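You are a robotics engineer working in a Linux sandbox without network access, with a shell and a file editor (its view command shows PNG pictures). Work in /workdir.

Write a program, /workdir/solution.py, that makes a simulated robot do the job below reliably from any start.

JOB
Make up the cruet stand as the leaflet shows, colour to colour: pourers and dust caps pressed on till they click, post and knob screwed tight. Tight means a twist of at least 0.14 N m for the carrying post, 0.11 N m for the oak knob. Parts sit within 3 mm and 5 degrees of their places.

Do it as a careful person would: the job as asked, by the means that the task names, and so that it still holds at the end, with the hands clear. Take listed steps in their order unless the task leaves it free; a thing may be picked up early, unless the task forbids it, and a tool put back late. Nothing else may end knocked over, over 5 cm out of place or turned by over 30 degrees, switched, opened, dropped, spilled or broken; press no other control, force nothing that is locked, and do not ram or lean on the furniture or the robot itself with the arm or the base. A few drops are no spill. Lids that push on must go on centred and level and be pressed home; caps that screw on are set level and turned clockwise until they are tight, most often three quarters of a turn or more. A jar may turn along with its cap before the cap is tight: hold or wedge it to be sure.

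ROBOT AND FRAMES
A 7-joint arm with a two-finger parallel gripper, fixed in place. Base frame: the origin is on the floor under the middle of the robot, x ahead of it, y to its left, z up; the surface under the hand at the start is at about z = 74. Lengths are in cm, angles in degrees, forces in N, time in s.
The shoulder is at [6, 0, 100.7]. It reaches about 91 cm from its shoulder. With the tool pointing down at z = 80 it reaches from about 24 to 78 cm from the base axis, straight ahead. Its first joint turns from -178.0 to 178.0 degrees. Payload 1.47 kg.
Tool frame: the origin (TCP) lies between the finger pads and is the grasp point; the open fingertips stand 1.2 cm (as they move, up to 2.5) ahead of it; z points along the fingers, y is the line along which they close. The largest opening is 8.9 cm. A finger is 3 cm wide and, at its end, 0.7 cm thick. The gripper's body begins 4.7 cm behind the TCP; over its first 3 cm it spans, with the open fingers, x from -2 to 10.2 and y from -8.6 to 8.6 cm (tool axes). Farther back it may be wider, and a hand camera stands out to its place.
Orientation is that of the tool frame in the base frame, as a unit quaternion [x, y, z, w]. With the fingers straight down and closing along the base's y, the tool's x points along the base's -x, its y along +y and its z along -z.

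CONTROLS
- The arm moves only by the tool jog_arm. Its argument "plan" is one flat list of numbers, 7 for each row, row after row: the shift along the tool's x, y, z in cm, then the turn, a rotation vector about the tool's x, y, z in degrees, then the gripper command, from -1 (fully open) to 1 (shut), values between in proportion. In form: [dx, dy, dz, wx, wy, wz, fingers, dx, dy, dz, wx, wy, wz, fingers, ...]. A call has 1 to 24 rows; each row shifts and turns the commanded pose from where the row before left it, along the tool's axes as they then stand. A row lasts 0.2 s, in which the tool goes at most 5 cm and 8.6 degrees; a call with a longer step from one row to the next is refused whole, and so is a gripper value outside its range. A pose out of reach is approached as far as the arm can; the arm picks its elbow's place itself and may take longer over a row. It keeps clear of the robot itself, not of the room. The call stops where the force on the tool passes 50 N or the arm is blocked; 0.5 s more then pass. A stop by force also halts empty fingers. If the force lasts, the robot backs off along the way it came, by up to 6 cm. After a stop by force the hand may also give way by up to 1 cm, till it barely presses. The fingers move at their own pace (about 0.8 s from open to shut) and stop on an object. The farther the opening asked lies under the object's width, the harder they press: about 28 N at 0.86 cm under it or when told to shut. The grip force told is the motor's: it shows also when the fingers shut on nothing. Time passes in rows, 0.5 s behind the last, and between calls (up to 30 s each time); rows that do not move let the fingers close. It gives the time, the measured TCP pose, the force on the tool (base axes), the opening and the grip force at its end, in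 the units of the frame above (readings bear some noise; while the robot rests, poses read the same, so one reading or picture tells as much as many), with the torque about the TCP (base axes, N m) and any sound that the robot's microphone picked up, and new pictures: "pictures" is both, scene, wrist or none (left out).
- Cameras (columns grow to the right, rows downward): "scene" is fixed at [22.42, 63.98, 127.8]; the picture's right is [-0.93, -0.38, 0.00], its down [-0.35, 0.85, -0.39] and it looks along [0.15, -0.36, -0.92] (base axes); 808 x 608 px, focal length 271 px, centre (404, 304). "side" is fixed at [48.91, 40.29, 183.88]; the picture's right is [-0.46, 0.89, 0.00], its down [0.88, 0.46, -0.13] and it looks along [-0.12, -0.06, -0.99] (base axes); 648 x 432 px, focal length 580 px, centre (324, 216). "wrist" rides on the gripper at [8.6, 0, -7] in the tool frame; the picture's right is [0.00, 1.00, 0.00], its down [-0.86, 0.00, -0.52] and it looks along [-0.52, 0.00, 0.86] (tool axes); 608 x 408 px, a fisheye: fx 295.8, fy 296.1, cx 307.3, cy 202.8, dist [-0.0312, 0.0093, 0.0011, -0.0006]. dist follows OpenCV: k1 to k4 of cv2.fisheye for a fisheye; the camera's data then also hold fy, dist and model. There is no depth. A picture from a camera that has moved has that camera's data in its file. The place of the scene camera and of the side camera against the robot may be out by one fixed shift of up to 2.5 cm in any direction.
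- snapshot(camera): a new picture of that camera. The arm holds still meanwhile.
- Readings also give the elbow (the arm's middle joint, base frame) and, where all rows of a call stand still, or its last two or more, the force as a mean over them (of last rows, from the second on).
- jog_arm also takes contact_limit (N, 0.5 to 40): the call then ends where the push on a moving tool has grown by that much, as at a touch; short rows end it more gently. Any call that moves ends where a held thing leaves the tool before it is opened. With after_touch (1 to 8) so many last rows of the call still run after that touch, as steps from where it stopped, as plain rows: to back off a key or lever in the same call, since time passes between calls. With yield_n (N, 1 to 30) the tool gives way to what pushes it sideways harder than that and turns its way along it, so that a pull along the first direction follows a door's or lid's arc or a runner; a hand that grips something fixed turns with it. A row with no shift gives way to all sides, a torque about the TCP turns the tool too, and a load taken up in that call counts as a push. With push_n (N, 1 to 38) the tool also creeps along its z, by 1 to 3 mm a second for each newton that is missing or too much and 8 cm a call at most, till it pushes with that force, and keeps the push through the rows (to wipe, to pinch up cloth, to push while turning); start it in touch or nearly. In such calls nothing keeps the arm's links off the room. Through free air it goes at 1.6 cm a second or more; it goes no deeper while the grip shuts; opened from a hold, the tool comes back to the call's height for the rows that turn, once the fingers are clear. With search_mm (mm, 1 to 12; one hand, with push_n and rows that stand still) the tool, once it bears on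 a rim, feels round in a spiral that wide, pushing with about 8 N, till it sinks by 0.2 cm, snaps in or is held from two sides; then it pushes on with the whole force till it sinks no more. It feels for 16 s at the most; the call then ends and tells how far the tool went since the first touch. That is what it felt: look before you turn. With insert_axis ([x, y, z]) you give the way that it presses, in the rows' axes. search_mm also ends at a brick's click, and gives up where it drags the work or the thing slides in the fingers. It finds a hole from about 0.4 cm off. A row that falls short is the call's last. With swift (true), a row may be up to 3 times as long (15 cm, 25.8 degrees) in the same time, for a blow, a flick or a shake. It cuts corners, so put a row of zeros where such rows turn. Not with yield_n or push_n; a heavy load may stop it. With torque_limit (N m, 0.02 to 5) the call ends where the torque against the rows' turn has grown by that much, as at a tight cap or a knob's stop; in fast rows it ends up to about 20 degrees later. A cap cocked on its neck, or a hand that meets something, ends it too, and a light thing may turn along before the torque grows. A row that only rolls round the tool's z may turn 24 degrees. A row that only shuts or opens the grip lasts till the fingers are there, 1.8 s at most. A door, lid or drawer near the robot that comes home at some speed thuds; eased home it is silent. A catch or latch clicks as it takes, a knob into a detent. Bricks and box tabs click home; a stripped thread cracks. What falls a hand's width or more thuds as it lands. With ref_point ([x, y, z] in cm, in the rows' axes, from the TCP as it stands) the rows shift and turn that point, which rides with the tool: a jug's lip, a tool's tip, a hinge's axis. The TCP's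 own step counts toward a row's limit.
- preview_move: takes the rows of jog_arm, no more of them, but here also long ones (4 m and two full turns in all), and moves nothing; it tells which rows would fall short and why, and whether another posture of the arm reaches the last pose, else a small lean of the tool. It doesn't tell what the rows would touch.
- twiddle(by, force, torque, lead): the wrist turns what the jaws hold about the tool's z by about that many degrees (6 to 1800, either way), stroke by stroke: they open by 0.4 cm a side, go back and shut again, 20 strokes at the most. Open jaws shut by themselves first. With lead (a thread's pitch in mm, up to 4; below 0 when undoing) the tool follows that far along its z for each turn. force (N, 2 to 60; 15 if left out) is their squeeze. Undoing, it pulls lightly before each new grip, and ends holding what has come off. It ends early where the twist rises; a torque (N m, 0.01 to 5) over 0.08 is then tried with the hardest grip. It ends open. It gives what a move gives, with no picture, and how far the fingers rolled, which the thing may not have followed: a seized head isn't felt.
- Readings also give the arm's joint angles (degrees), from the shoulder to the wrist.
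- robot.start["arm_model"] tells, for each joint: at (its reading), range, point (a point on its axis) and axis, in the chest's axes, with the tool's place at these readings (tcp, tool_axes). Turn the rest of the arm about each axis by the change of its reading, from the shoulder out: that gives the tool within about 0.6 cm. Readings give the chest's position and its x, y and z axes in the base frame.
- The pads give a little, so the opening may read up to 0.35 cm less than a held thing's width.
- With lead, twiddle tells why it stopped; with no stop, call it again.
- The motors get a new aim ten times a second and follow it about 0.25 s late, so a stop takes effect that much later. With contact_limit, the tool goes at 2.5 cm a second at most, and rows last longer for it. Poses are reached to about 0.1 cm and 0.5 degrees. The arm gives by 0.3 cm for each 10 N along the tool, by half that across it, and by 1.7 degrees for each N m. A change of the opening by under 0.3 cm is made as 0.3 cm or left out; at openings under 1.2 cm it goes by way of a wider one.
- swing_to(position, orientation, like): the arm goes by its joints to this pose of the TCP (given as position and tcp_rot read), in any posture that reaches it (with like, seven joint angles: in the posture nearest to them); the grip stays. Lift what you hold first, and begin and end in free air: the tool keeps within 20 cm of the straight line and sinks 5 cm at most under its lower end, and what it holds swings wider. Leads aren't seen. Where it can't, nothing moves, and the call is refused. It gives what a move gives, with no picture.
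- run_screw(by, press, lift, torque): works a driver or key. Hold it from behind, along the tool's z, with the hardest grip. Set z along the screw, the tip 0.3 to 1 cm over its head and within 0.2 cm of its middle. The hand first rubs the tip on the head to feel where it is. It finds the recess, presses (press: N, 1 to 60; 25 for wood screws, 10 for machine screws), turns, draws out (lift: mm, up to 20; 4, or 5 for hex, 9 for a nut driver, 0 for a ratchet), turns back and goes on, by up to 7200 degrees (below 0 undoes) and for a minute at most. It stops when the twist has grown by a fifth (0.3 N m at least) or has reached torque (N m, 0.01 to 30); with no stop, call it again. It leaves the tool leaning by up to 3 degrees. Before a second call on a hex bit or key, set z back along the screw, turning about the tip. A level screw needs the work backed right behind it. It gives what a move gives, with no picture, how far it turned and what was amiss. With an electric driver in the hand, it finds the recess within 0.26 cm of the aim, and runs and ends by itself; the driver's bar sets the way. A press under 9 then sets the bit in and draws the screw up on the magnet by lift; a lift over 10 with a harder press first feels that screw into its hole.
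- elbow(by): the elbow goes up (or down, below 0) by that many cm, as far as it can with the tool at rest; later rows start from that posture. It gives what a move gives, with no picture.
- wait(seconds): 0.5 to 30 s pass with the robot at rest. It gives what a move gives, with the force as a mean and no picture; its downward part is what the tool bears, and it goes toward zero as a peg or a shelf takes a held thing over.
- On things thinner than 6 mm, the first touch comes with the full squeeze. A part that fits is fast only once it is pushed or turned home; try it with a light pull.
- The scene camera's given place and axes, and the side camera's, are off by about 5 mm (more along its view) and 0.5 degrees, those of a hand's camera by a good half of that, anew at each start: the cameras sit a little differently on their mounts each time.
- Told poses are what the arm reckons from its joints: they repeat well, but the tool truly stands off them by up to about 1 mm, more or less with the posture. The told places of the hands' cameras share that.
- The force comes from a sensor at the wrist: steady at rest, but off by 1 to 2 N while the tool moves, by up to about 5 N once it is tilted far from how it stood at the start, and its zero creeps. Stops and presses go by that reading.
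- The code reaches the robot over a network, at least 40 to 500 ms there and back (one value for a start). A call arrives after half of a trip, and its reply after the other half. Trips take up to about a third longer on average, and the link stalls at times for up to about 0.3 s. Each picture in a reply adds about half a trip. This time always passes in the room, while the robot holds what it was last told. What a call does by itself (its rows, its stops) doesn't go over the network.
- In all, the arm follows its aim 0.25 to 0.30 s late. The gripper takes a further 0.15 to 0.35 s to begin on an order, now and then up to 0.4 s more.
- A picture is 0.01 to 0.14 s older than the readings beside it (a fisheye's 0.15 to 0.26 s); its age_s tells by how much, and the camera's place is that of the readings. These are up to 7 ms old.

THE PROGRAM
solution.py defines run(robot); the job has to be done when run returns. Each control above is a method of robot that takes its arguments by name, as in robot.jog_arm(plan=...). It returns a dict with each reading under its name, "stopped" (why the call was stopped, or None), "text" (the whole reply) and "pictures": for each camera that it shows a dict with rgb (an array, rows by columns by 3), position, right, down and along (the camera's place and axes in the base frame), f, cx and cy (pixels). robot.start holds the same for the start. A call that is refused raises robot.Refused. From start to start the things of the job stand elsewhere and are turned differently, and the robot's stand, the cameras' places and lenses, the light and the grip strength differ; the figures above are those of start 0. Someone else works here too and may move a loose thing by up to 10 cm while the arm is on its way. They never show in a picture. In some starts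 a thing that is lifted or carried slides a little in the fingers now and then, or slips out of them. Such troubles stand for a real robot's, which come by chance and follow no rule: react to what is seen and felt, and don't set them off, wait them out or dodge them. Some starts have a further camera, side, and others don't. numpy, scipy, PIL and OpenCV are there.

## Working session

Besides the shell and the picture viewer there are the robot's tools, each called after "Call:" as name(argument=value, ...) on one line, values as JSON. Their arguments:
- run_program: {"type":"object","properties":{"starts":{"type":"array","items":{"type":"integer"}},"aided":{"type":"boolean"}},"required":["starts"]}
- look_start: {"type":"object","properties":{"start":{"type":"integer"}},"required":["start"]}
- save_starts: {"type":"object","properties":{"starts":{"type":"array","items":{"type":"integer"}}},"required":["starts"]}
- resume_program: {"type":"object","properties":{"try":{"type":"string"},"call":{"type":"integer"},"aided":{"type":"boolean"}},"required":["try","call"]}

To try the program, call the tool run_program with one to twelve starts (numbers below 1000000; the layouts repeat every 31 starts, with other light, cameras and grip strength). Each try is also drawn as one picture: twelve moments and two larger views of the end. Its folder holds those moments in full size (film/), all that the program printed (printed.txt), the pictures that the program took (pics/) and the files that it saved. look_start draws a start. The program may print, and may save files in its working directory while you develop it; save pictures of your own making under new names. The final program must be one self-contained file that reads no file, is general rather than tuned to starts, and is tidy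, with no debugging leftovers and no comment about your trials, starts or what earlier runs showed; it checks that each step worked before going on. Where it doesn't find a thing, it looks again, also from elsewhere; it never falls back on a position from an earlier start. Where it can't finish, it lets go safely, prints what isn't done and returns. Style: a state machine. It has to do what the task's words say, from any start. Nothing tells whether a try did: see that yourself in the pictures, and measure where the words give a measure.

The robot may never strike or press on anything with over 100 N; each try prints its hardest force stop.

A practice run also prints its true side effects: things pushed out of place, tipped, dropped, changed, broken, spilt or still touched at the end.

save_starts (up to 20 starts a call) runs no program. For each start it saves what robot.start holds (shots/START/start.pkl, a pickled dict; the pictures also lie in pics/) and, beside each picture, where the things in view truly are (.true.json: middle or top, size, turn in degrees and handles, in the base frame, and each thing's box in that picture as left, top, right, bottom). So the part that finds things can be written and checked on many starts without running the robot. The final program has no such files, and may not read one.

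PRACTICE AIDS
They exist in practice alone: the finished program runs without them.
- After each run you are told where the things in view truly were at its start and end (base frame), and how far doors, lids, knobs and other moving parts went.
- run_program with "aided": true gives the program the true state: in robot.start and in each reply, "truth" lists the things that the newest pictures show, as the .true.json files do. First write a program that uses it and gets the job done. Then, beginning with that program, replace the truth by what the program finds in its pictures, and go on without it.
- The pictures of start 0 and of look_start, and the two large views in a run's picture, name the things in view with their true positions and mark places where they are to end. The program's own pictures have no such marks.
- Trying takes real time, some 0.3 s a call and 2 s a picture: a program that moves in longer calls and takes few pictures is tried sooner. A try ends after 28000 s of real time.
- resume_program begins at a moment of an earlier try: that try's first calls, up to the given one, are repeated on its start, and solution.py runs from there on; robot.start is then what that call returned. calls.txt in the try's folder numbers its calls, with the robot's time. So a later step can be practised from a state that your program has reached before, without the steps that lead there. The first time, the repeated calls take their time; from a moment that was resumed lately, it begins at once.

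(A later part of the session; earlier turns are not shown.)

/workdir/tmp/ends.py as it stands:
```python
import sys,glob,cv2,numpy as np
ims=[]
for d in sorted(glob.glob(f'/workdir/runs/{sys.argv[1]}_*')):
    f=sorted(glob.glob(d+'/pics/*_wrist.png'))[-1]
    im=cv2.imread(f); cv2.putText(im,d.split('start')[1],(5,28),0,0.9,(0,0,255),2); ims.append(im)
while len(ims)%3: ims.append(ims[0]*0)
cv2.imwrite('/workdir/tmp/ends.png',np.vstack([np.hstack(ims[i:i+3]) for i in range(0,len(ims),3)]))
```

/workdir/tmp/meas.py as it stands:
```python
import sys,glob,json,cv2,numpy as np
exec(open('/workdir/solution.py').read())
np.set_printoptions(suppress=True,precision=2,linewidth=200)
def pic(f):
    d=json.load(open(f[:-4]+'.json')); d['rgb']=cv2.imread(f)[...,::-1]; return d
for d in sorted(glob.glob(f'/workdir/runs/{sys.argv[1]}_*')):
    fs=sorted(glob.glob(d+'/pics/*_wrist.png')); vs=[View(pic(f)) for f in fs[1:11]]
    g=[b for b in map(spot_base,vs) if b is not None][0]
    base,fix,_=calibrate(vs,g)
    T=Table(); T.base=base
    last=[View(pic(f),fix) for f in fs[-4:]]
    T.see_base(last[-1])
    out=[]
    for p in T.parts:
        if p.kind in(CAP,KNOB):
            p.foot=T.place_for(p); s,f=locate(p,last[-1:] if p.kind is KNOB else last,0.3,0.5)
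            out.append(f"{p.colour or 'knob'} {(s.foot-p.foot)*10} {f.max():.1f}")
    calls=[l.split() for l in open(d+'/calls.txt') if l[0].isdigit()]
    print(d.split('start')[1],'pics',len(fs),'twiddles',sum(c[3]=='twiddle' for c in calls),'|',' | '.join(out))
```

Call:
run_program(starts=[131,132,133,134,135,136,137,138,139,140,141,142])

```text
start 131: the program ran to its end; ended at 948 s after 311 calls; force stops 0; side effects: none; picture: runs/058_start131/film.png
truly, at the start (base frame, cm): marble cruet base middle [54.3, 12.8, 76.1], turned -5.0 degrees; olive oil cruet middle [39.5, 28.7, 80.9], turned 76.0 degrees; cork drip collar middle [45.3, -24.0, 74.5], turned -39.0 degrees; sunflower oil cruet middle [55.9, -5.4, 80.9], turned -178.0 degrees; cork drip collar middle [32.1, -27.6, 74.5], turned 105.0 degrees; wine vinegar cruet middle [35.1, 9.3, 80.9], turned 113.0 degrees; cork drip collar middle [42.5, -7.4, 74.5], turned -6.0 degrees; rice vinegar cruet middle [59.8, 32.3, 80.9], turned 168.0 degrees; cork drip collar middle [46.5, -38.0, 74.5], turned 121.0 degrees; carrying post middle [64.8, -39.3, 84.7], turned -167.0 degrees; green pourer middle [61.5, -25.4, 79.0], turned -77.0 degrees; green dust cap middle [40.8, -34.4, 74.9], turned -32.0 degrees; yellow pourer middle [63.6, -34.2, 79.0], turned -77.0 degrees; yellow dust cap middle [32.7, -42.6, 74.9], turned 43.0 degrees; red pourer middle [60.5, -21.0, 79.0], turned -77.0 degrees; red dust cap middle [29.0, -46.0, 74.9], turned -20.0 degrees
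truly, at the end (base frame, cm): marble cruet base middle [54.3, 12.8, 76.1], turned -5.0 degrees; olive oil cruet middle [50.1, 18.0, 82.1], turned 58.0 degrees; cork drip collar middle [49.3, 8.5, 86.9], turned -7.0 degrees; sunflower oil cruet middle [59.5, 17.1, 82.1], turned -153.0 degrees; cork drip collar middle [50.2, 17.9, 86.9], turned -180.0 degrees; wine vinegar cruet middle [49.3, 8.5, 82.1], turned 96.0 degrees; cork drip collar middle [58.6, 7.9, 86.9], turned -16.0 degrees; rice vinegar cruet middle [58.7, 7.9, 82.1], turned 115.0 degrees; cork drip collar middle [59.5, 17.1, 86.9], turned -178.0 degrees; carrying post middle [54.3, 12.8, 87.0], turned -118.0 degrees; green pourer middle [50.1, 18.0, 90.8], turned -71.0 degrees; green dust cap middle [50.1, 18.0, 93.9], turned 6.0 degrees; yellow pourer middle [59.5, 17.1, 90.8], turned -9.0 degrees; yellow dust cap middle [59.5, 17.1, 93.9], turned 119.0 degrees; red pourer middle [49.3, 8.5, 90.8], turned -14.0 degrees; red dust cap middle [49.3, 8.5, 93.9], turned 124.0 degrees

start 132: the program ran to its end; ended at 955 s after 282 calls; force stops 0; side effects: none; picture: runs/058_start132/film.png
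truly, at the start (base frame, cm): marble cruet base middle [12.0, 49.0, 76.1], turned 0.0 degrees; olive oil cruet middle [-10.0, 49.2, 80.9], turned 10.0 degrees; cork drip collar middle [34.6, 40.9, 74.5], turned -88.0 degrees; sunflower oil cruet middle [14.6, 64.5, 80.9], turned 146.0 degrees; cork drip collar middle [44.5, 33.8, 74.5], turned 64.0 degrees; wine vinegar cruet middle [-3.2, 62.9, 80.9], turned -12.0 degrees; cork drip collar middle [18.6, 33.6, 74.5], turned 165.0 degrees; rice vinegar cruet middle [-15.7, 60.6, 80.9], turned -96.0 degrees; cork drip collar middle [48.0, 40.9, 74.5], turned 17.0 degrees; carrying post middle [46.4, 63.1, 84.7], turned -87.0 degrees; green pourer middle [32.1, 62.3, 79.0], turned 3.0 degrees; green dust cap middle [13.2, 28.4, 74.9], turned 126.0 degrees; yellow pourer middle [41.1, 62.8, 79.0], turned 3.0 degrees; yellow dust cap middle [21.4, 28.2, 74.9], turned 127.0 degrees; red pourer middle [27.6, 62.0, 79.0], turned 3.0 degrees; red dust cap middle [31.7, 36.1, 74.9], turned 163.0 degrees
truly, at the end (base frame, cm): marble cruet base middle [12.0, 49.0, 76.1], turned 0.0 degrees; olive oil cruet middle [7.3, 53.8, 82.1], turned -10.0 degrees; cork drip collar middle [16.7, 44.4, 86.9], turned -68.0 degrees; sunflower oil cruet middle [16.8, 53.8, 82.1], turned 143.0 degrees; cork drip collar middle [16.7, 53.8, 86.9], turned 101.0 degrees; wine vinegar cruet middle [7.4, 44.4, 82.1], turned -32.0 degrees; cork drip collar middle [7.4, 44.3, 86.9], turned -176.0 degrees; rice vinegar cruet middle [16.7, 44.3, 82.1], turned -129.0 degrees; cork drip collar middle [7.3, 53.7, 86.9], turned 62.0 degrees; carrying post middle [12.0, 49.0, 87.0], turned -62.0 degrees; green pourer middle [7.3, 53.8, 90.8],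 turned 73.0 degrees; green dust cap middle [7.3, 53.8, 93.9], turned 150.0 degrees; yellow pourer middle [16.8, 53.8, 90.8], turned 10.0 degrees; yellow dust cap middle [16.8, 53.8, 93.9], turned 145.0 degrees; red pourer middle [7.4, 44.4, 90.8], turned 51.0 degrees; red dust cap middle [7.4, 44.4, 93.9], turned -163.0 degrees

start 133: the program ran to its end; ended at 945 s after 300 calls; force stops 0; side effects: none; picture: runs/058_start133/film.png
truly, at the start (base frame, cm): marble cruet base middle [1.8, 54.2, 76.1], turned 8.0 degrees; olive oil cruet middle [-24.8, 59.5, 80.9], turned 141.0 degrees; cork drip collar middle [37.8, 48.3, 74.5], turned -118.0 degrees; sunflower oil cruet middle [-36.7, 41.8, 80.9], turned -116.0 degrees; cork drip collar middle [45.3, 44.6, 74.5], turned 86.0 degrees; wine vinegar cruet middle [-12.7, 43.3, 80.9], turned 90.0 degrees; cork drip collar middle [2.4, 33.5, 74.5], turned -2.0 degrees; rice vinegar cruet middle [-11.7, 36.1, 80.9], turned 155.0 degrees; cork drip collar middle [12.1, 30.1, 74.5], turned 143.0 degrees; carrying post middle [36.0, 59.6, 84.7], turned -92.0 degrees; green pourer middle [21.7, 60.1, 79.0], turned -2.0 degrees; green dust cap middle [50.0, 45.4, 74.9], turned -55.0 degrees; yellow pourer middle [30.7, 59.8, 79.0], turned -2.0 degrees; yellow dust cap middle [12.8, 39.2, 74.9], turned 31.0 degrees; red pourer middle [17.2, 60.3, 79.0], turned -2.0 degrees; red dust cap middle [14.3, 43.2, 74.9], turned 68.0 degrees
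truly, at the end (base frame, cm): marble cruet base middle [1.8, 54.2, 76.1], turned 8.0 degrees; olive oil cruet middle [-3.6, 58.2, 82.1], turned 123.0 degrees; cork drip collar middle [5.8, 59.4, 86.9], turned -85.0 degrees; sunflower oil cruet middle [5.8, 59.4, 82.1], turned -172.0 degrees; cork drip collar middle [-3.7, 58.2, 86.9], turned 164.0 degrees; wine vinegar cruet middle [-2.1, 48.8, 82.1], turned 66.0 degrees; cork drip collar middle [-2.2, 48.8, 86.9], turned 1.0 degrees; rice vinegar cruet middle [7.1, 50.2, 82.1], turned 127.0 degrees; cork drip collar middle [7.1, 50.2, 86.9], turned 154.0 degrees; carrying post middle [1.8, 54.2, 87.0], turned -62.0 degrees; green pourer middle [-3.6, 58.2, 90.8], turned 81.0 degrees; green dust cap middle [-3.6, 58.2, 93.9], turned -2.0 degrees; yellow pourer middle [5.8, 59.4, 90.8], turned 49.0 degrees; yellow dust cap middle [5.8, 59.4, 93.9], turned 52.0 degrees; red pourer middle [-2.1, 48.8, 90.8], turned 9.0 degrees; red dust cap middle [-2.1, 48.8, 93.9], turned 79.0 degrees

start 134: the program ran to its end; ended at 938 s after 280 calls; force stops 0; side effects: none; picture: runs/058_start134/film.png
truly, at the start (base frame, cm): marble cruet base middle [38.8, 43.6, 76.1], turned 41.0 degrees; olive oil cruet middle [31.0, 75.9, 80.9], turned 137.0 degrees; cork drip collar middle [30.0, 29.3, 74.5], turned 84.0 degrees; sunflower oil cruet middle [2.4, 53.9, 80.9], turned 115.0 degrees; cork drip collar middle [50.4, 16.0, 74.5], turned -155.0 degrees; wine vinegar cruet middle [19.9, 60.3, 80.9], turned 103.0 degrees; cork drip collar middle [34.2, 17.9, 74.5], turned 142.0 degrees; rice vinegar cruet middle [31.8, 64.7, 80.9], turned -37.0 degrees; cork drip collar middle [64.1,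 9.7, 74.5], turned 73.0 degrees; carrying post middle [68.1, 22.3, 84.7], turned -145.0 degrees; green pourer middle [59.8, 33.9, 79.0], turned -55.0 degrees; green dust cap middle [41.6, 6.8, 74.9], turned -24.0 degrees; yellow pourer middle [65.0, 26.6, 79.0], turned -55.0 degrees; yellow dust cap middle [20.9, 49.7, 74.9], turned 163.0 degrees; red pourer middle [57.2, 37.6, 79.0], turned -55.0 degrees; red dust cap middle [45.6, 21.9, 74.9], turned -99.0 degrees
truly, at the end (base frame, cm): marble cruet base middle [38.8, 43.6, 76.1], turned 41.0 degrees; olive oil cruet middle [32.0, 44.1, 82.1], turned 104.0 degrees; cork drip collar middle [45.4, 43.3, 86.9], turned 101.0 degrees; sunflower oil cruet middle [39.3, 50.3, 82.1], turned 78.0 degrees; cork drip collar middle [39.4, 50.3, 86.9], turned -119.0 degrees; wine vinegar cruet middle [38.3, 37.1, 82.1], turned 75.0 degrees; cork drip collar middle [38.3, 37.1, 86.9], turned 157.0 degrees; rice vinegar cruet middle [45.4, 43.2, 82.1], turned -97.0 degrees; cork drip collar middle [32.1, 44.1, 86.9], turned 103.0 degrees; carrying post middle [38.8, 43.6, 87.0], turned -103.0 degrees; green pourer middle [32.0, 44.1, 90.8], turned -57.0 degrees; green dust cap middle [32.0, 44.1, 93.9], turned 5.0 degrees; yellow pourer middle [39.3, 50.3, 90.8], turned 27.0 degrees; yellow dust cap middle [39.3, 50.3, 93.9], turned 146.0 degrees; red pourer middle [38.3, 37.1, 90.8], turned -32.0 degrees; red dust cap middle [38.3, 37.1, 93.9], turned -79.0 degrees

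start 135: the program ran to its end; ended at 993 s after 311 calls; force stops 0; side effects: none; picture: runs/058_start135/film.png
truly, at the start (base frame, cm): marble cruet base middle [41.8, 10.5, 76.1], turned -94.0 degrees; olive oil cruet middle [37.8, 32.8, 80.9], turned 122.0 degrees; cork drip collar middle [31.5, -10.3, 74.5], turned -147.0 degrees; sunflower oil cruet middle [58.9, 11.8, 80.9], turned 59.0 degrees; cork drip collar middle [38.9, -40.2, 74.5], turned 72.0 degrees; wine vinegar cruet middle [63.7, 31.0, 80.9], turned -105.0 degrees; cork drip collar middle [52.3, -26.6, 74.5], turned 94.0 degrees; rice vinegar cruet middle [29.7, 32.7, 80.9], turned -101.0 degrees; cork drip collar middle [34.7, -19.6, 74.5], turned 101.0 degrees; carrying post middle [65.1, -27.3, 84.7], turned -172.0 degrees; green pourer middle [63.0, -13.1, 79.0], turned -82.0 degrees; green dust cap middle [47.6, -40.5, 74.9], turned 16.0 degrees; yellow pourer middle [64.3, -22.0, 79.0], turned -82.0 degrees; yellow dust cap middle [47.2, -5.8, 74.9], turned 127.0 degrees; red pourer middle [62.4, -8.7, 79.0], turned -82.0 degrees; red dust cap middle [52.7, -5.8, 74.9], turned -158.0 degrees
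truly, at the end (base frame, cm): marble cruet base middle [41.8, 10.5, 76.1], turned -94.0 degrees; olive oil cruet middle [46.9, 14.9, 82.1], turned 96.0 degrees; cork drip collar middle [36.8, 6.2, 86.9], turned -124.0 degrees; sunflower oil cruet middle [46.1, 5.6, 82.1], turned 24.0 degrees; cork drip collar middle [46.9, 14.9, 86.9], turned 142.0 degrees; wine vinegar cruet middle [37.4, 15.5, 82.1], turned -148.0 degrees; cork drip collar middle [46.2, 5.6, 86.9], turned 103.0 degrees; rice vinegar cruet middle [36.7, 6.2, 82.1], turned -154.0 degrees; cork drip collar middle [37.5, 15.5, 86.9], turned 160.0 degrees; carrying post middle [41.8, 10.5, 87.0], turned -131.0 degrees; green pourer middle [46.9, 14.9, 90.8], turned -10.0 degrees; green dust cap middle [46.9, 14.9, 93.9], turned 80.0 degrees; yellow pourer middle [46.1, 5.6, 90.8], turned -83.0 degrees; yellow dust cap middle [46.1, 5.6, 93.9], turned 134.0 degrees; red pourer middle [37.4, 15.5, 90.8], turned -88.0 degrees; red dust cap middle [37.4, 15.5, 93.9], turned -157.0 degrees

start 136: the program ran to its end; ended at 1054 s after 303 calls; force stops 0; side effects: none; picture: runs/058_start136/film.png
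truly, at the start (base frame, cm): marble cruet base middle [50.6, 36.4, 76.1], turned -76.0 degrees; olive oil cruet middle [38.3, 52.9, 80.9], turned 99.0 degrees; cork drip collar middle [39.5, -7.0, 74.5], turned -100.0 degrees; sunflower oil cruet middle [57.2, 66.1, 80.9], turned 106.0 degrees; cork drip collar middle [30.8, 24.0, 74.5], turned 45.0 degrees; wine vinegar cruet middle [32.9, 62.4, 80.9], turned 126.0 degrees; cork drip collar middle [31.1, 10.8, 74.5], turned -86.0 degrees; rice vinegar cruet middle [35.1, 41.0, 80.9], turned 170.0 degrees; cork drip collar middle [72.7, 2.0, 74.5], turned 178.0 degrees; carrying post middle [54.3, -1.0, 84.7], turned 164.0 degrees; green pourer middle [58.2, 12.8, 79.0], turned -106.0 degrees; green dust cap middle [48.4, 19.5, 74.9], turned 57.0 degrees; yellow pourer middle [55.7, 4.1, 79.0], turned -106.0 degrees; yellow dust cap middle [37.0, 27.8, 74.9], turned 4.0 degrees; red pourer middle [59.4, 17.1, 79.0], turned -106.0 degrees; red dust cap middle [39.0, 10.1, 74.9], turned 92.0 degrees
truly, at the end (base frame, cm): marble cruet base middle [50.6, 36.4, 76.1], turned -76.0 degrees; olive oil cruet middle [54.1, 42.2, 82.1], turned 83.0 degrees; cork drip collar middle [54.1, 42.1, 86.9], turned -33.0 degrees; sunflower oil cruet middle [56.4, 32.9, 82.1], turned 128.0 degrees; cork drip collar middle [47.1, 30.7, 86.9], turned 34.0 degrees; wine vinegar cruet middle [45.0, 39.8, 82.1], turned 60.0 degrees; cork drip collar middle [44.9, 39.8, 86.9], turned -100.0 degrees; rice vinegar cruet middle [47.1, 30.7, 82.1], turned 142.0 degrees; cork drip collar middle [56.4, 32.9, 86.9], turned 179.0 degrees; carrying post middle [50.6, 36.4, 87.0], turned -164.0 degrees; green pourer middle [54.1, 42.2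, 90.8], turned -78.0 degrees; green dust cap middle [54.1, 42.2, 93.9], turned 73.0 degrees; yellow pourer middle [56.4, 32.9, 90.8], turned -107.0 degrees; yellow dust cap middle [56.4, 32.9, 93.9], turned -64.0 degrees; red pourer middle [45.0, 39.8, 90.8], turned -119.0 degrees; red dust cap middle [45.0, 39.8, 93.9], turned 90.0 degrees

start 137: the program ran to its end; ended at 911 s after 296 calls; force stops 0; side effects: none; picture: runs/058_start137/film.png
truly, at the start (base frame, cm): marble cruet base middle [4.1, 60.8, 76.1], turned -5.0 degrees; olive oil cruet middle [-16.2, 59.7, 80.9], turned -32.0 degrees; cork drip collar middle [23.7, 33.1, 74.5], turned 107.0 degrees; sunflower oil cruet middle [11.9, 41.4, 80.9], turned 135.0 degrees; cork drip collar middle [26.4, 46.4, 74.5], turned -172.0 degrees; wine vinegar cruet middle [-11.8, 48.7, 80.9], turned 87.0 degrees; cork drip collar middle [28.8, 55.0, 74.5], turned 73.0 degrees; rice vinegar cruet middle [-23.3, 45.4, 80.9], turned 19.0 degrees; cork drip collar middle [35.1, 41.7, 74.5], turned -154.0 degrees; carrying post middle [37.3, 62.5, 84.7], turned -90.0 degrees; green pourer middle [23.0, 62.5, 79.0], turned 0.0 degrees; green dust cap middle [-5.0, 48.4, 74.9], turned -63.0 degrees; yellow pourer middle [32.0, 62.5, 79.0], turned 0.0 degrees; yellow dust cap middle [19.7, 49.0, 74.9], turned 175.0 degrees; red pourer middle [18.5, 62.5, 79.0], turned 0.0 degrees; red dust cap middle [28.7, 69.2, 74.9], turned -86.0 degrees
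truly, at the end (base frame, cm): marble cruet base middle [4.1, 60.8, 76.1], turned -5.0 degrees; olive oil cruet middle [-0.1, 66.0, 82.1], turned -48.0 degrees; cork drip collar middle [-0.1, 66.1, 86.9], turned 141.0 degrees; sunflower oil cruet middle [9.2, 65.1, 82.1], turned 120.0 degrees; cork drip collar middle [-1.1, 56.6, 86.9], turned -141.0 degrees; wine vinegar cruet middle [-1.0, 56.6, 82.1], turned 54.0 degrees; cork drip collar middle [8.4, 55.8, 86.9], turned 103.0 degrees; rice vinegar cruet middle [8.3, 55.8, 82.1], turned -16.0 degrees; cork drip collar middle [9.2, 65.1, 86.9], turned -132.0 degrees; carrying post middle [4.1, 60.8, 87.0], turned -65.0 degrees; green pourer middle [-0.1, 66.0, 90.8], turned 69.0 degrees; green dust cap middle [-0.1, 66.0, 93.9], turned -71.0 degrees; yellow pourer middle [9.2, 65.1, 90.8], turned 49.0 degrees; yellow dust cap middle [9.2, 65.1, 93.9], turned -172.0 degrees; red pourer middle [-1.0, 56.6, 90.8], turned 16.0 degrees; red dust cap middle [-1.0, 56.6, 93.9], turned -71.0 degrees

start 138: the program ran to its end; ended at 958 s after 310 calls; force stops 0; side effects: none; picture: runs/058_start138/film.png
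truly, at the start (base frame, cm): marble cruet base middle [2.4, 50.8, 76.1], turned -2.0 degrees; olive oil cruet middle [-33.6, 45.0, 80.9], turned -62.0 degrees; cork drip collar middle [3.0, 69.5, 74.5], turned 175.0 degrees; sunflower oil cruet middle [-13.8, 43.1, 80.9], turned 62.0 degrees; cork drip collar middle [24.2, 43.9, 74.5], turned 133.0 degrees; wine vinegar cruet middle [-22.5, 37.1, 80.9], turned -54.0 degrees; cork drip collar middle [44.5, 48.8, 74.5], turned -60.0 degrees; rice vinegar cruet middle [-40.2, 54.7, 80.9], turned -134.0 degrees; cork drip collar middle [25.2, 69.3, 74.5], turned 90.0 degrees; carrying post middle [35.4, 62.4, 84.7], turned -91.0 degrees; green pourer middle [21.2, 62.7, 79.0], turned -1.0 degrees; green dust cap middle [48.2, 63.5, 74.9], turned -129.0 degrees; yellow pourer middle [30.1, 62.5, 79.0], turned -1.0 degrees; yellow dust cap middle [36.2, 39.9, 74.9], turned -66.0 degrees; red pourer middle [16.7, 62.8, 79.0], turned -1.0 degrees; red dust cap middle [-1.1, 64.4, 74.9], turned 17.0 degrees
truly, at the end (base frame, cm): marble cruet base middle [2.4, 50.8, 76.1], turned -2.0 degrees; olive oil cruet middle [-2.1, 55.7, 82.1], turned -95.0 degrees; cork drip collar middle [6.8, 46.0, 86.9], turned -148.0 degrees; sunflower oil cruet middle [7.4, 55.3, 82.1], turned 20.0 degrees; cork drip collar middle [-2.3, 46.3, 86.9], turned 157.0 degrees; wine vinegar cruet middle [-2.4, 46.3, 82.1], turned -103.0 degrees; cork drip collar middle [-2.1, 55.7, 86.9], turned -13.0 degrees; rice vinegar cruet middle [6.8, 46.0, 82.1], turned -174.0 degrees; cork drip collar middle [7.5, 55.4, 86.9], turned 74.0 degrees; carrying post middle [2.4, 50.8, 87.0], turned -63.0 degrees; green pourer middle [-2.1, 55.7,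 90.8], turned 69.0 degrees; green dust cap middle [-2.1, 55.7, 93.9], turned -88.0 degrees; yellow pourer middle [7.4, 55.3, 90.8], turned 38.0 degrees; yellow dust cap middle [7.4, 55.3, 93.9], turned -29.0 degrees; red pourer middle [-2.4, 46.3, 90.8], turned -1.0 degrees; red dust cap middle [-2.4, 46.3, 93.9], turned -19.0 degrees

start 139: the program ran to its end; ended at 1037 s after 299 calls; force stops 0; side effects: none; picture: runs/058_start139/film.png
truly, at the start (base frame, cm): marble cruet base middle [24.1, 51.1, 76.1], turned -46.0 degrees; olive oil cruet middle [40.8, 55.4, 80.9], turned 110.0 degrees; cork drip collar middle [51.3, 13.5, 74.5], turned 62.0 degrees; sunflower oil cruet middle [4.9, 57.4, 80.9], turned -115.0 degrees; cork drip collar middle [46.9, 24.2, 74.5], turned -122.0 degrees; wine vinegar cruet middle [19.1, 73.1, 80.9], turned 126.0 degrees; cork drip collar middle [20.5, 35.5, 74.5], turned -7.0 degrees; rice vinegar cruet middle [5.6, 42.6, 80.9], turned 164.0 degrees; cork drip collar middle [69.0, 50.6, 74.5], turned -178.0 degrees; carrying post middle [56.4, 32.0, 84.7], turned -135.0 degrees; green pourer middle [46.3, 42.1, 79.0], turned -45.0 degrees; green dust cap middle [29.6, 21.3, 74.9], turned -66.0 degrees; yellow pourer middle [52.7, 35.7, 79.0], turned -45.0 degrees; yellow dust cap middle [26.2, 33.4, 74.9], turned -95.0 degrees; red pourer middle [43.1, 45.3, 79.0], turned -45.0 degrees; red dust cap middle [31.1, 33.0, 74.9], turned -145.0 degrees
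truly, at the end (base frame, cm): marble cruet base middle [24.1, 51.1, 76.1], turned -46.0 degrees; olive oil cruet middle [24.1, 57.8, 82.1], turned 120.0 degrees; cork drip collar middle [30.6, 50.9, 86.9], turned 27.0 degrees; sunflower oil cruet middle [30.7, 50.9, 82.1], turned 178.0 degrees; cork drip collar middle [17.4, 51.2, 86.9], turned -115.0 degrees; wine vinegar cruet middle [17.4, 51.3, 82.1], turned 94.0 degrees; cork drip collar middle [23.9, 44.4, 86.9], turned 13.0 degrees; rice vinegar cruet middle [24.0, 44.4, 82.1], turned 121.0 degrees; cork drip collar middle [24.1, 57.8, 86.9], turned 67.0 degrees; carrying post middle [24.1, 51.1, 87.0], turned -86.0 degrees; green pourer middle [24.1, 57.8, 90.8], turned -26.0 degrees; green dust cap middle [24.1, 57.8, 93.9], turned -35.0 degrees; yellow pourer middle [30.7, 50.9, 90.8], turned -48.0 degrees; yellow dust cap middle [30.7, 50.9, 93.9], turned -111.0 degrees; red pourer middle [17.4, 51.3, 90.8], turned -60.0 degrees; red dust cap middle [17.4, 51.3, 93.9], turned -120.0 degrees

start 140: the program ran to its end; ended at 876 s after 265 calls; force stops 0; side effects: none; picture: runs/058_start140/film.png
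truly, at the start (base frame, cm): marble cruet base middle [46.1, 6.4, 76.1], turned -167.0 degrees; olive oil cruet middle [62.2, 19.1, 80.9], turned 151.0 degrees; cork drip collar middle [58.0, -40.7, 74.5], turned -62.0 degrees; sunflower oil cruet middle [34.0, 37.6, 80.9], turned -168.0 degrees; cork drip collar middle [29.5, 0.4, 74.5], turned -165.0 degrees; wine vinegar cruet middle [52.1, 26.0, 80.9], turned -4.0 degrees; cork drip collar middle [77.4, -19.3, 74.5], turned -172.0 degrees; rice vinegar cruet middle [36.7, 25.8, 80.9], turned 84.0 degrees; cork drip collar middle [46.9, -20.8, 74.5], turned -112.0 degrees; carrying post middle [57.6, -27.1, 84.7], turned -177.0 degrees; green pourer middle [56.8, -12.8, 79.0], turned -87.0 degrees; green dust cap middle [44.2, -7.8, 74.9], turned -124.0 degrees; yellow pourer middle [57.3, -21.8, 79.0], turned -87.0 degrees; yellow dust cap middle [63.8, -9.0, 74.9], turned -157.0 degrees; red pourer middle [56.6, -8.3, 79.0], turned -87.0 degrees; red dust cap middle [60.1, 2.9, 74.9], turned 12.0 degrees
truly, at the end (base frame, cm): marble cruet base middle [46.1, 6.4, 76.1], turned -167.0 degrees; olive oil cruet middle [51.8, 2.9, 82.1], turned 126.0 degrees; cork drip collar middle [51.9, 2.9, 86.9], turned -30.0 degrees; sunflower oil cruet middle [42.7, 0.8, 82.1], turned 160.0 degrees; cork drip collar middle [40.5, 9.8, 86.9], turned -131.0 degrees; wine vinegar cruet middle [49.6, 12.0, 82.1], turned -18.0 degrees; cork drip collar middle [42.7, 0.8, 86.9], turned -156.0 degrees; rice vinegar cruet middle [40.5, 9.9, 82.1], turned 50.0 degrees; cork drip collar middle [49.6, 11.9, 86.9], turned -40.0 degrees; carrying post middle [46.1, 6.4, 87.0], turned -148.0 degrees; green pourer middle [51.8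, 2.9, 90.8], turned -20.0 degrees; green dust cap middle [51.8, 2.9, 93.9], turned -79.0 degrees; yellow pourer middle [42.7, 0.8, 90.8], turned -62.0 degrees; yellow dust cap middle [42.7, 0.8, 93.9], turned -147.0 degrees; red pourer middle [49.6, 12.0, 90.8], turned -60.0 degrees; red dust cap middle [49.6, 12.0, 93.9], turned 25.0 degrees

start 141: the program ran to its end; ended at 1035 s after 296 calls; force stops 0; side effects: none; picture: runs/058_start141/film.png
truly, at the start (base frame, cm): marble cruet base middle [5.7, 55.7, 76.1], turned -104.0 degrees; olive oil cruet middle [-30.1, 61.0, 80.9], turned 118.0 degrees; cork drip collar middle [12.5, 40.7, 74.5], turned -124.0 degrees; sunflower oil cruet middle [-19.2, 40.9, 80.9], turned 7.0 degrees; cork drip collar middle [30.1, 46.2, 74.5], turned -172.0 degrees; wine vinegar cruet middle [-34.9, 47.9, 80.9], turned -139.0 degrees; cork drip collar middle [37.2, 45.3, 74.5], turned 40.0 degrees; rice vinegar cruet middle [-17.5, 52.0, 80.9], turned -103.0 degrees; cork drip collar middle [32.6, 35.5, 74.5], turned 120.0 degrees; carrying post middle [43.6, 63.8, 84.7], turned -87.0 degrees; green pourer middle [29.4, 63.0, 79.0], turned 3.0 degrees; green dust cap middle [33.9, 53.4, 74.9], turned 7.0 degrees; yellow pourer middle [38.4, 63.5, 79.0], turned 3.0 degrees; yellow dust cap middle [19.2, 61.0, 74.9], turned 155.0 degrees; red pourer middle [24.9, 62.8, 79.0], turned 3.0 degrees; red dust cap middle [46.5, 43.8, 74.9], turned -67.0 degrees
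truly, at the end (base frame, cm): marble cruet base middle [5.7, 55.7, 76.1], turned -104.0 degrees; olive oil cruet middle [11.5, 59.1, 82.1], turned 42.0 degrees; cork drip collar middle [0.0, 52.2, 86.9], turned -129.0 degrees; sunflower oil cruet middle [9.0, 50.0, 82.1], turned -28.0 degrees; cork drip collar middle [2.3, 61.4, 86.9], turned -101.0 degrees; wine vinegar cruet middle [2.2, 61.5, 82.1], turned -176.0 degrees; cork drip collar middle [11.5, 59.1, 86.9], turned 39.0 degrees; rice vinegar cruet middle [0.0, 52.3, 82.1], turned -151.0 degrees; cork drip collar middle [9.0, 50.0, 86.9], turned 154.0 degrees; carrying post middle [5.7, 55.7, 87.0], turned -57.0 degrees; green pourer middle [11.5, 59.1, 90.8], turned 28.0 degrees; green dust cap middle [11.5, 59.1, 93.9], turned 19.0 degrees; yellow pourer middle [9.0, 50.0, 90.8], turned 27.0 degrees; yellow dust cap middle [9.0, 50.0, 93.9], turned -120.0 degrees; red pourer middle [2.2, 61.5, 90.8], turned 63.0 degrees; red dust cap middle [2.2, 61.5, 93.9], turned -21.0 degrees

start 142: the program ran to its end; ended at 983 s after 304 calls; force stops 0; side effects: none; picture: runs/058_start142/film.png
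truly, at the start (base frame, cm): marble cruet base middle [3.1, 48.2, 76.1], turned -13.0 degrees; olive oil cruet middle [-20.2, 31.5, 80.9], turned -96.0 degrees; cork drip collar middle [42.7, 46.2, 74.5], turned 2.0 degrees; sunflower oil cruet middle [-14.2, 43.8, 80.9], turned 103.0 degrees; cork drip collar middle [4.0, 30.5, 74.5], turned 141.0 degrees; wine vinegar cruet middle [-13.9, 52.4, 80.9], turned 98.0 degrees; cork drip collar middle [22.4, 31.8, 74.5], turned -17.0 degrees; rice vinegar cruet middle [-21.5, 58.7, 80.9], turned 114.0 degrees; cork drip collar middle [22.5, 43.4, 74.5], turned 23.0 degrees; carrying post middle [41.3, 56.3, 84.7], turned -100.0 degrees; green pourer middle [27.2, 58.7, 79.0], turned -10.0 degrees; green dust cap middle [14.1, 34.0, 74.9], turned 154.0 degrees; yellow pourer middle [36.1, 57.2, 79.0], turned -10.0 degrees; yellow dust cap middle [38.7, 28.4, 74.9], turned 84.0 degrees; red pourer middle [22.8, 59.5, 79.0], turned -10.0 degrees; red dust cap middle [16.5, 42.1, 74.9], turned -174.0 degrees
truly, at the end (base frame, cm): marble cruet base middle [3.1, 48.2, 76.1], turned -13.0 degrees; olive oil cruet middle [-0.5, 53.9, 82.1], turned -129.0 degrees; cork drip collar middle [-0.6, 53.9, 86.9], turned 48.0 degrees; sunflower oil cruet middle [8.7, 51.7, 82.1], turned 45.0 degrees; cork drip collar middle [-2.5, 44.7, 86.9], turned 178.0 degrees; wine vinegar cruet middle [-2.5, 44.7, 82.1], turned 38.0 degrees; cork drip collar middle [8.6, 51.7, 86.9], turned -23.0 degrees; rice vinegar cruet middle [6.5, 42.6, 82.1], turned 87.0 degrees; cork drip collar middle [6.6, 42.6, 86.9], turned 54.0 degrees; carrying post middle [3.1, 48.2, 87.0], turned -64.0 degrees; green pourer middle [-0.5, 53.9, 90.8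], turned 67.0 degrees; green dust cap middle [-0.5, 53.9, 93.9], turned 175.0 degrees; yellow pourer middle [8.7, 51.7, 90.8], turned -5.0 degrees; yellow dust cap middle [8.7, 51.7, 93.9], turned 120.0 degrees; red pourer middle [-2.5, 44.7, 90.8], turned -22.0 degrees; red dust cap middle [-2.5, 44.7, 93.9], turned -136.0 degrees
```

```bash
cd /workdir; cat runs/058_*/printed.txt; python tmp/ends.py 058 && ./p tmp/meas.py 058
```

```text
131 pics 65 twiddles 5 | blue [-0.2   1.13  0.47] 0.9 | red [ 0.1  -0.13  0.47] 0.8 | yellow [ 0.67 -0.11  0.29] 0.8 | green [0.76 0.92 1.02] 0.9 | knob [-0.08  0.02 -1.55] 0.7
132 pics 65 twiddles 5 | blue [-0.35  1.69  1.81] 1.0 | red [0.99 1.02 0.92] 1.0 | yellow [0.37 1.27 1.12] 1.0 | green [0.13 1.06 1.12] 1.0 | knob [ 0.22  1.19 -0.34] 0.8
133 pics 69 twiddles 5 | blue [-0.41  0.2   0.89] 1.0 | red [ 0.46 -0.75  0.28] 1.0 | yellow [-0.11 -0.64  1.08] 0.8 | green [-0.9   0.25  1.3 ] 0.9 | knob [ 0.38  0.57 -1.07] 0.8
134 pics 69 twiddles 5 | blue [0.81 1.07 1.42] 0.9 | red [0.38 1.3  1.8 ] 0.9 | yellow [1.68 0.79 1.48] 1.0 | green [-0.2   0.    1.81] 1.0 | knob [ 0.48  0.09 -1.01] 0.8
135 pics 71 twiddles 5 | blue [-0.65  0.17  1.43] 0.9 | red [-1.04 -0.67  1.46] 1.0 | yellow [-0.49  0.69  1.02] 0.9 | green [0.07 0.72 0.94] 1.0 | knob [-0.52 -0.9  -0.24] 0.8
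136 pics 69 twiddles 5 | blue [0.32 0.03 0.61] 0.9 | red [ 1.49 -0.    1.13] 1.0 | yellow [ 1.68 -0.29  0.78] 1.0 | green [0.57 1.03 0.51] 1.0 | knob [ 1.09  0.41 -0.07] 0.7
137 pics 65 twiddles 5 | blue [-0.3   0.38  0.87] 1.0 | red [-0.17  0.19  1.35] 0.9 | yellow [ 0.48 -0.06  0.7 ] 0.9 | green [0.42 1.   1.27] 0.9 | knob [ 0.49  0.16 -0.55] 0.8
138 pics 78 twiddles 5 | blue [-0.62 -0.49 -0.93] 1.0 | red [0.74 1.11 2.16] 0.9 | yellow [0.6  0.64 1.67] 0.9 | green [-0.51  0.84  1.63] 0.8 | knob [-0.26  0.86 -0.57] 0.8
139 pics 71 twiddles 5 | blue [-0.39  0.07  1.75] 0.9 | red [-0.5   1.89  1.75] 0.9 | yellow [-1.08 -0.34  1.37] 0.9 | green [-0.6   1.11  1.23] 0.8 | knob [-0.41  0.74 -0.76] 0.8
140 pics 65 twiddles 5 | blue [ 0.15  0.61 -0.14] 1.0 | red [-0.05 -0.39  0.47] 0.9 | yellow [0.52 0.72 0.92] 0.9 | green [0.47 0.37 1.18] 1.0 | knob [ 0.96  0.45 -0.29] 0.7
141 pics 65 twiddles 5 | blue [-0.41  0.65  1.27] 1.0 | red [-1.24  0.98  0.96] 0.9 | yellow [-1.65  1.    1.26] 0.9 | green [-0.07  1.02  1.04] 0.9 | knob [-0.76  0.28 -0.72] 0.8
142 pics 71 twiddles 5 | blue [-0.97 -0.15  0.9 ] 1.0 | red [ 0.02 -0.87  0.66] 1.0 | yellow [-0.24 -0.08  0.62] 0.9 | green [-1.41  0.1   0.56] 1.0 | knob [ 0.77 -0.29 -0.08] 0.8
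```

View /workdir/tmp/ends.png

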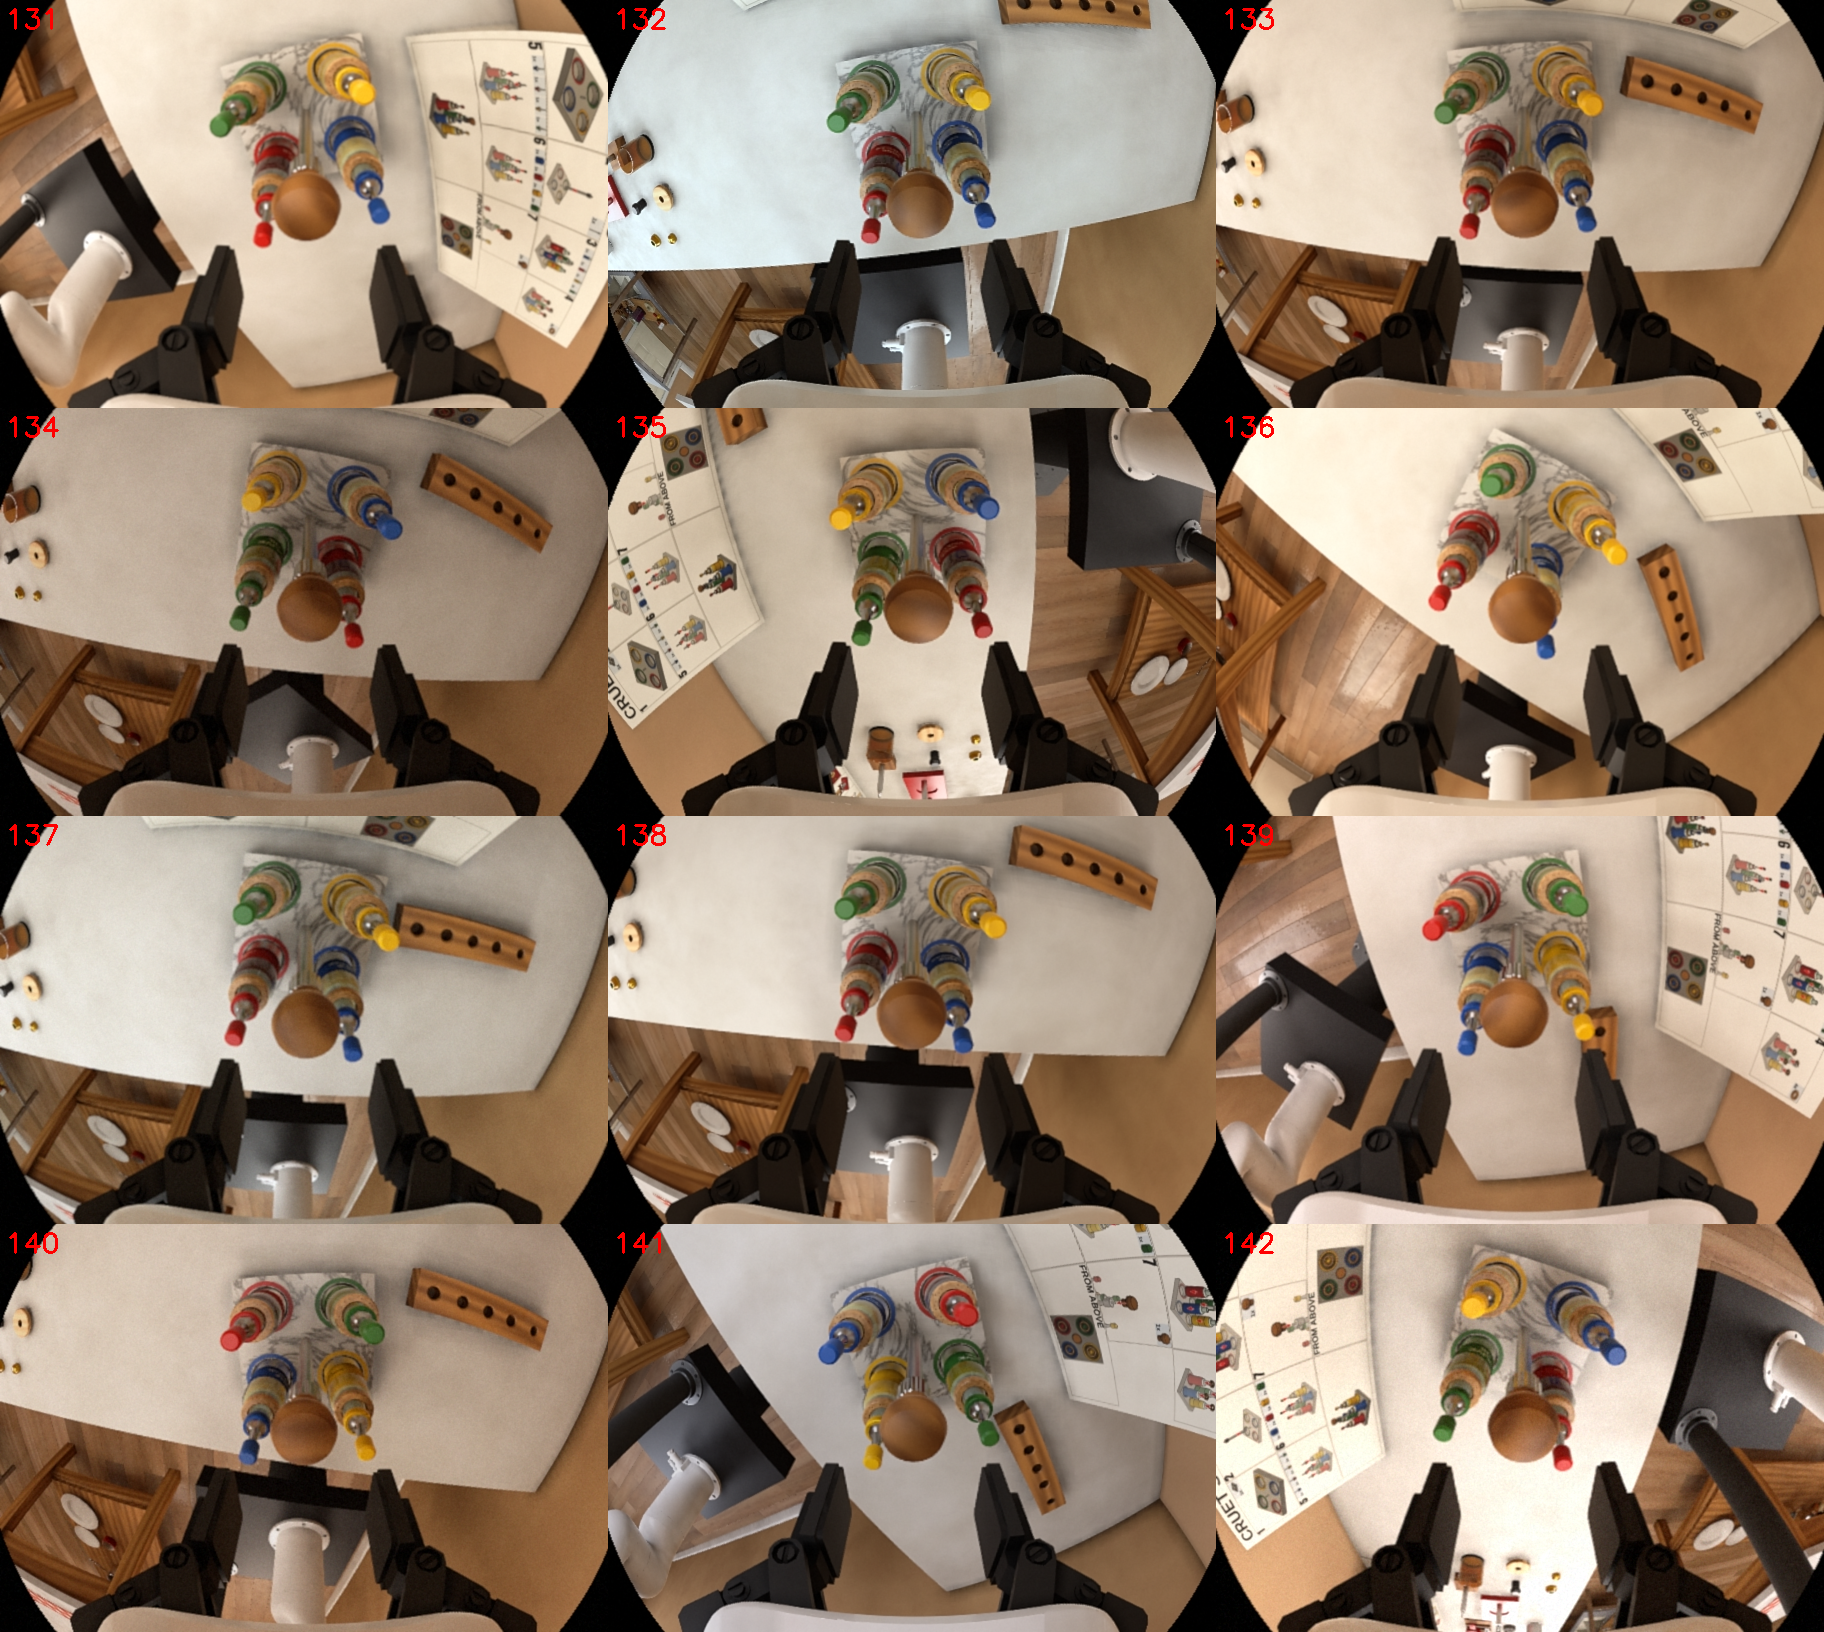

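```bash
cd /workdir && cat > tmp/extra.py <<'EOF'
import sys,glob,cv2,numpy as np
rows=[]
for d in sorted(glob.glob(f'/workdir/runs/{sys.argv[1]}_*')):
    fs=sorted(glob.glob(d+'/pics/*_wrist.png'))
    if len(fs)<=65: continue
    fs=fs[11:]; ns=[int(f[-13:-10]) for f in fs]
    runs=[];cur=[0]
    for i in range(1,len(ns)):
        if ns[i]-ns[i-1]<=2: cur.append(i)
        else: runs.append(cur); cur=[i]
    runs.append(cur)
    for r in runs:
        if len(r)>=3:
            idx=[i for i in range(r[0]-2,r[-1]+2) if 0<=i<len(fs)]
            if len(idx)>8: idx=idx[:6]+idx[-2:]
            ims=[]
            for i in idx:
                im=cv2.resize(cv2.imread(fs[i]),(240,161),interpolation=cv2.INTER_AREA); cv2.putText(im,f"{d[-3:]} {ns[i]}",(3,14),0,0.5,(0,0,255),2); ims.append(im)
            while len(ims)<8: ims.append(ims[0]*0)
            rows.append(np.hstack(ims))
cv2.imwrite('/workdir/tmp/extra.png',np.vstack(rows)); print(len(rows))
EOF
python tmp/extra.py 058
```

```text
9
```

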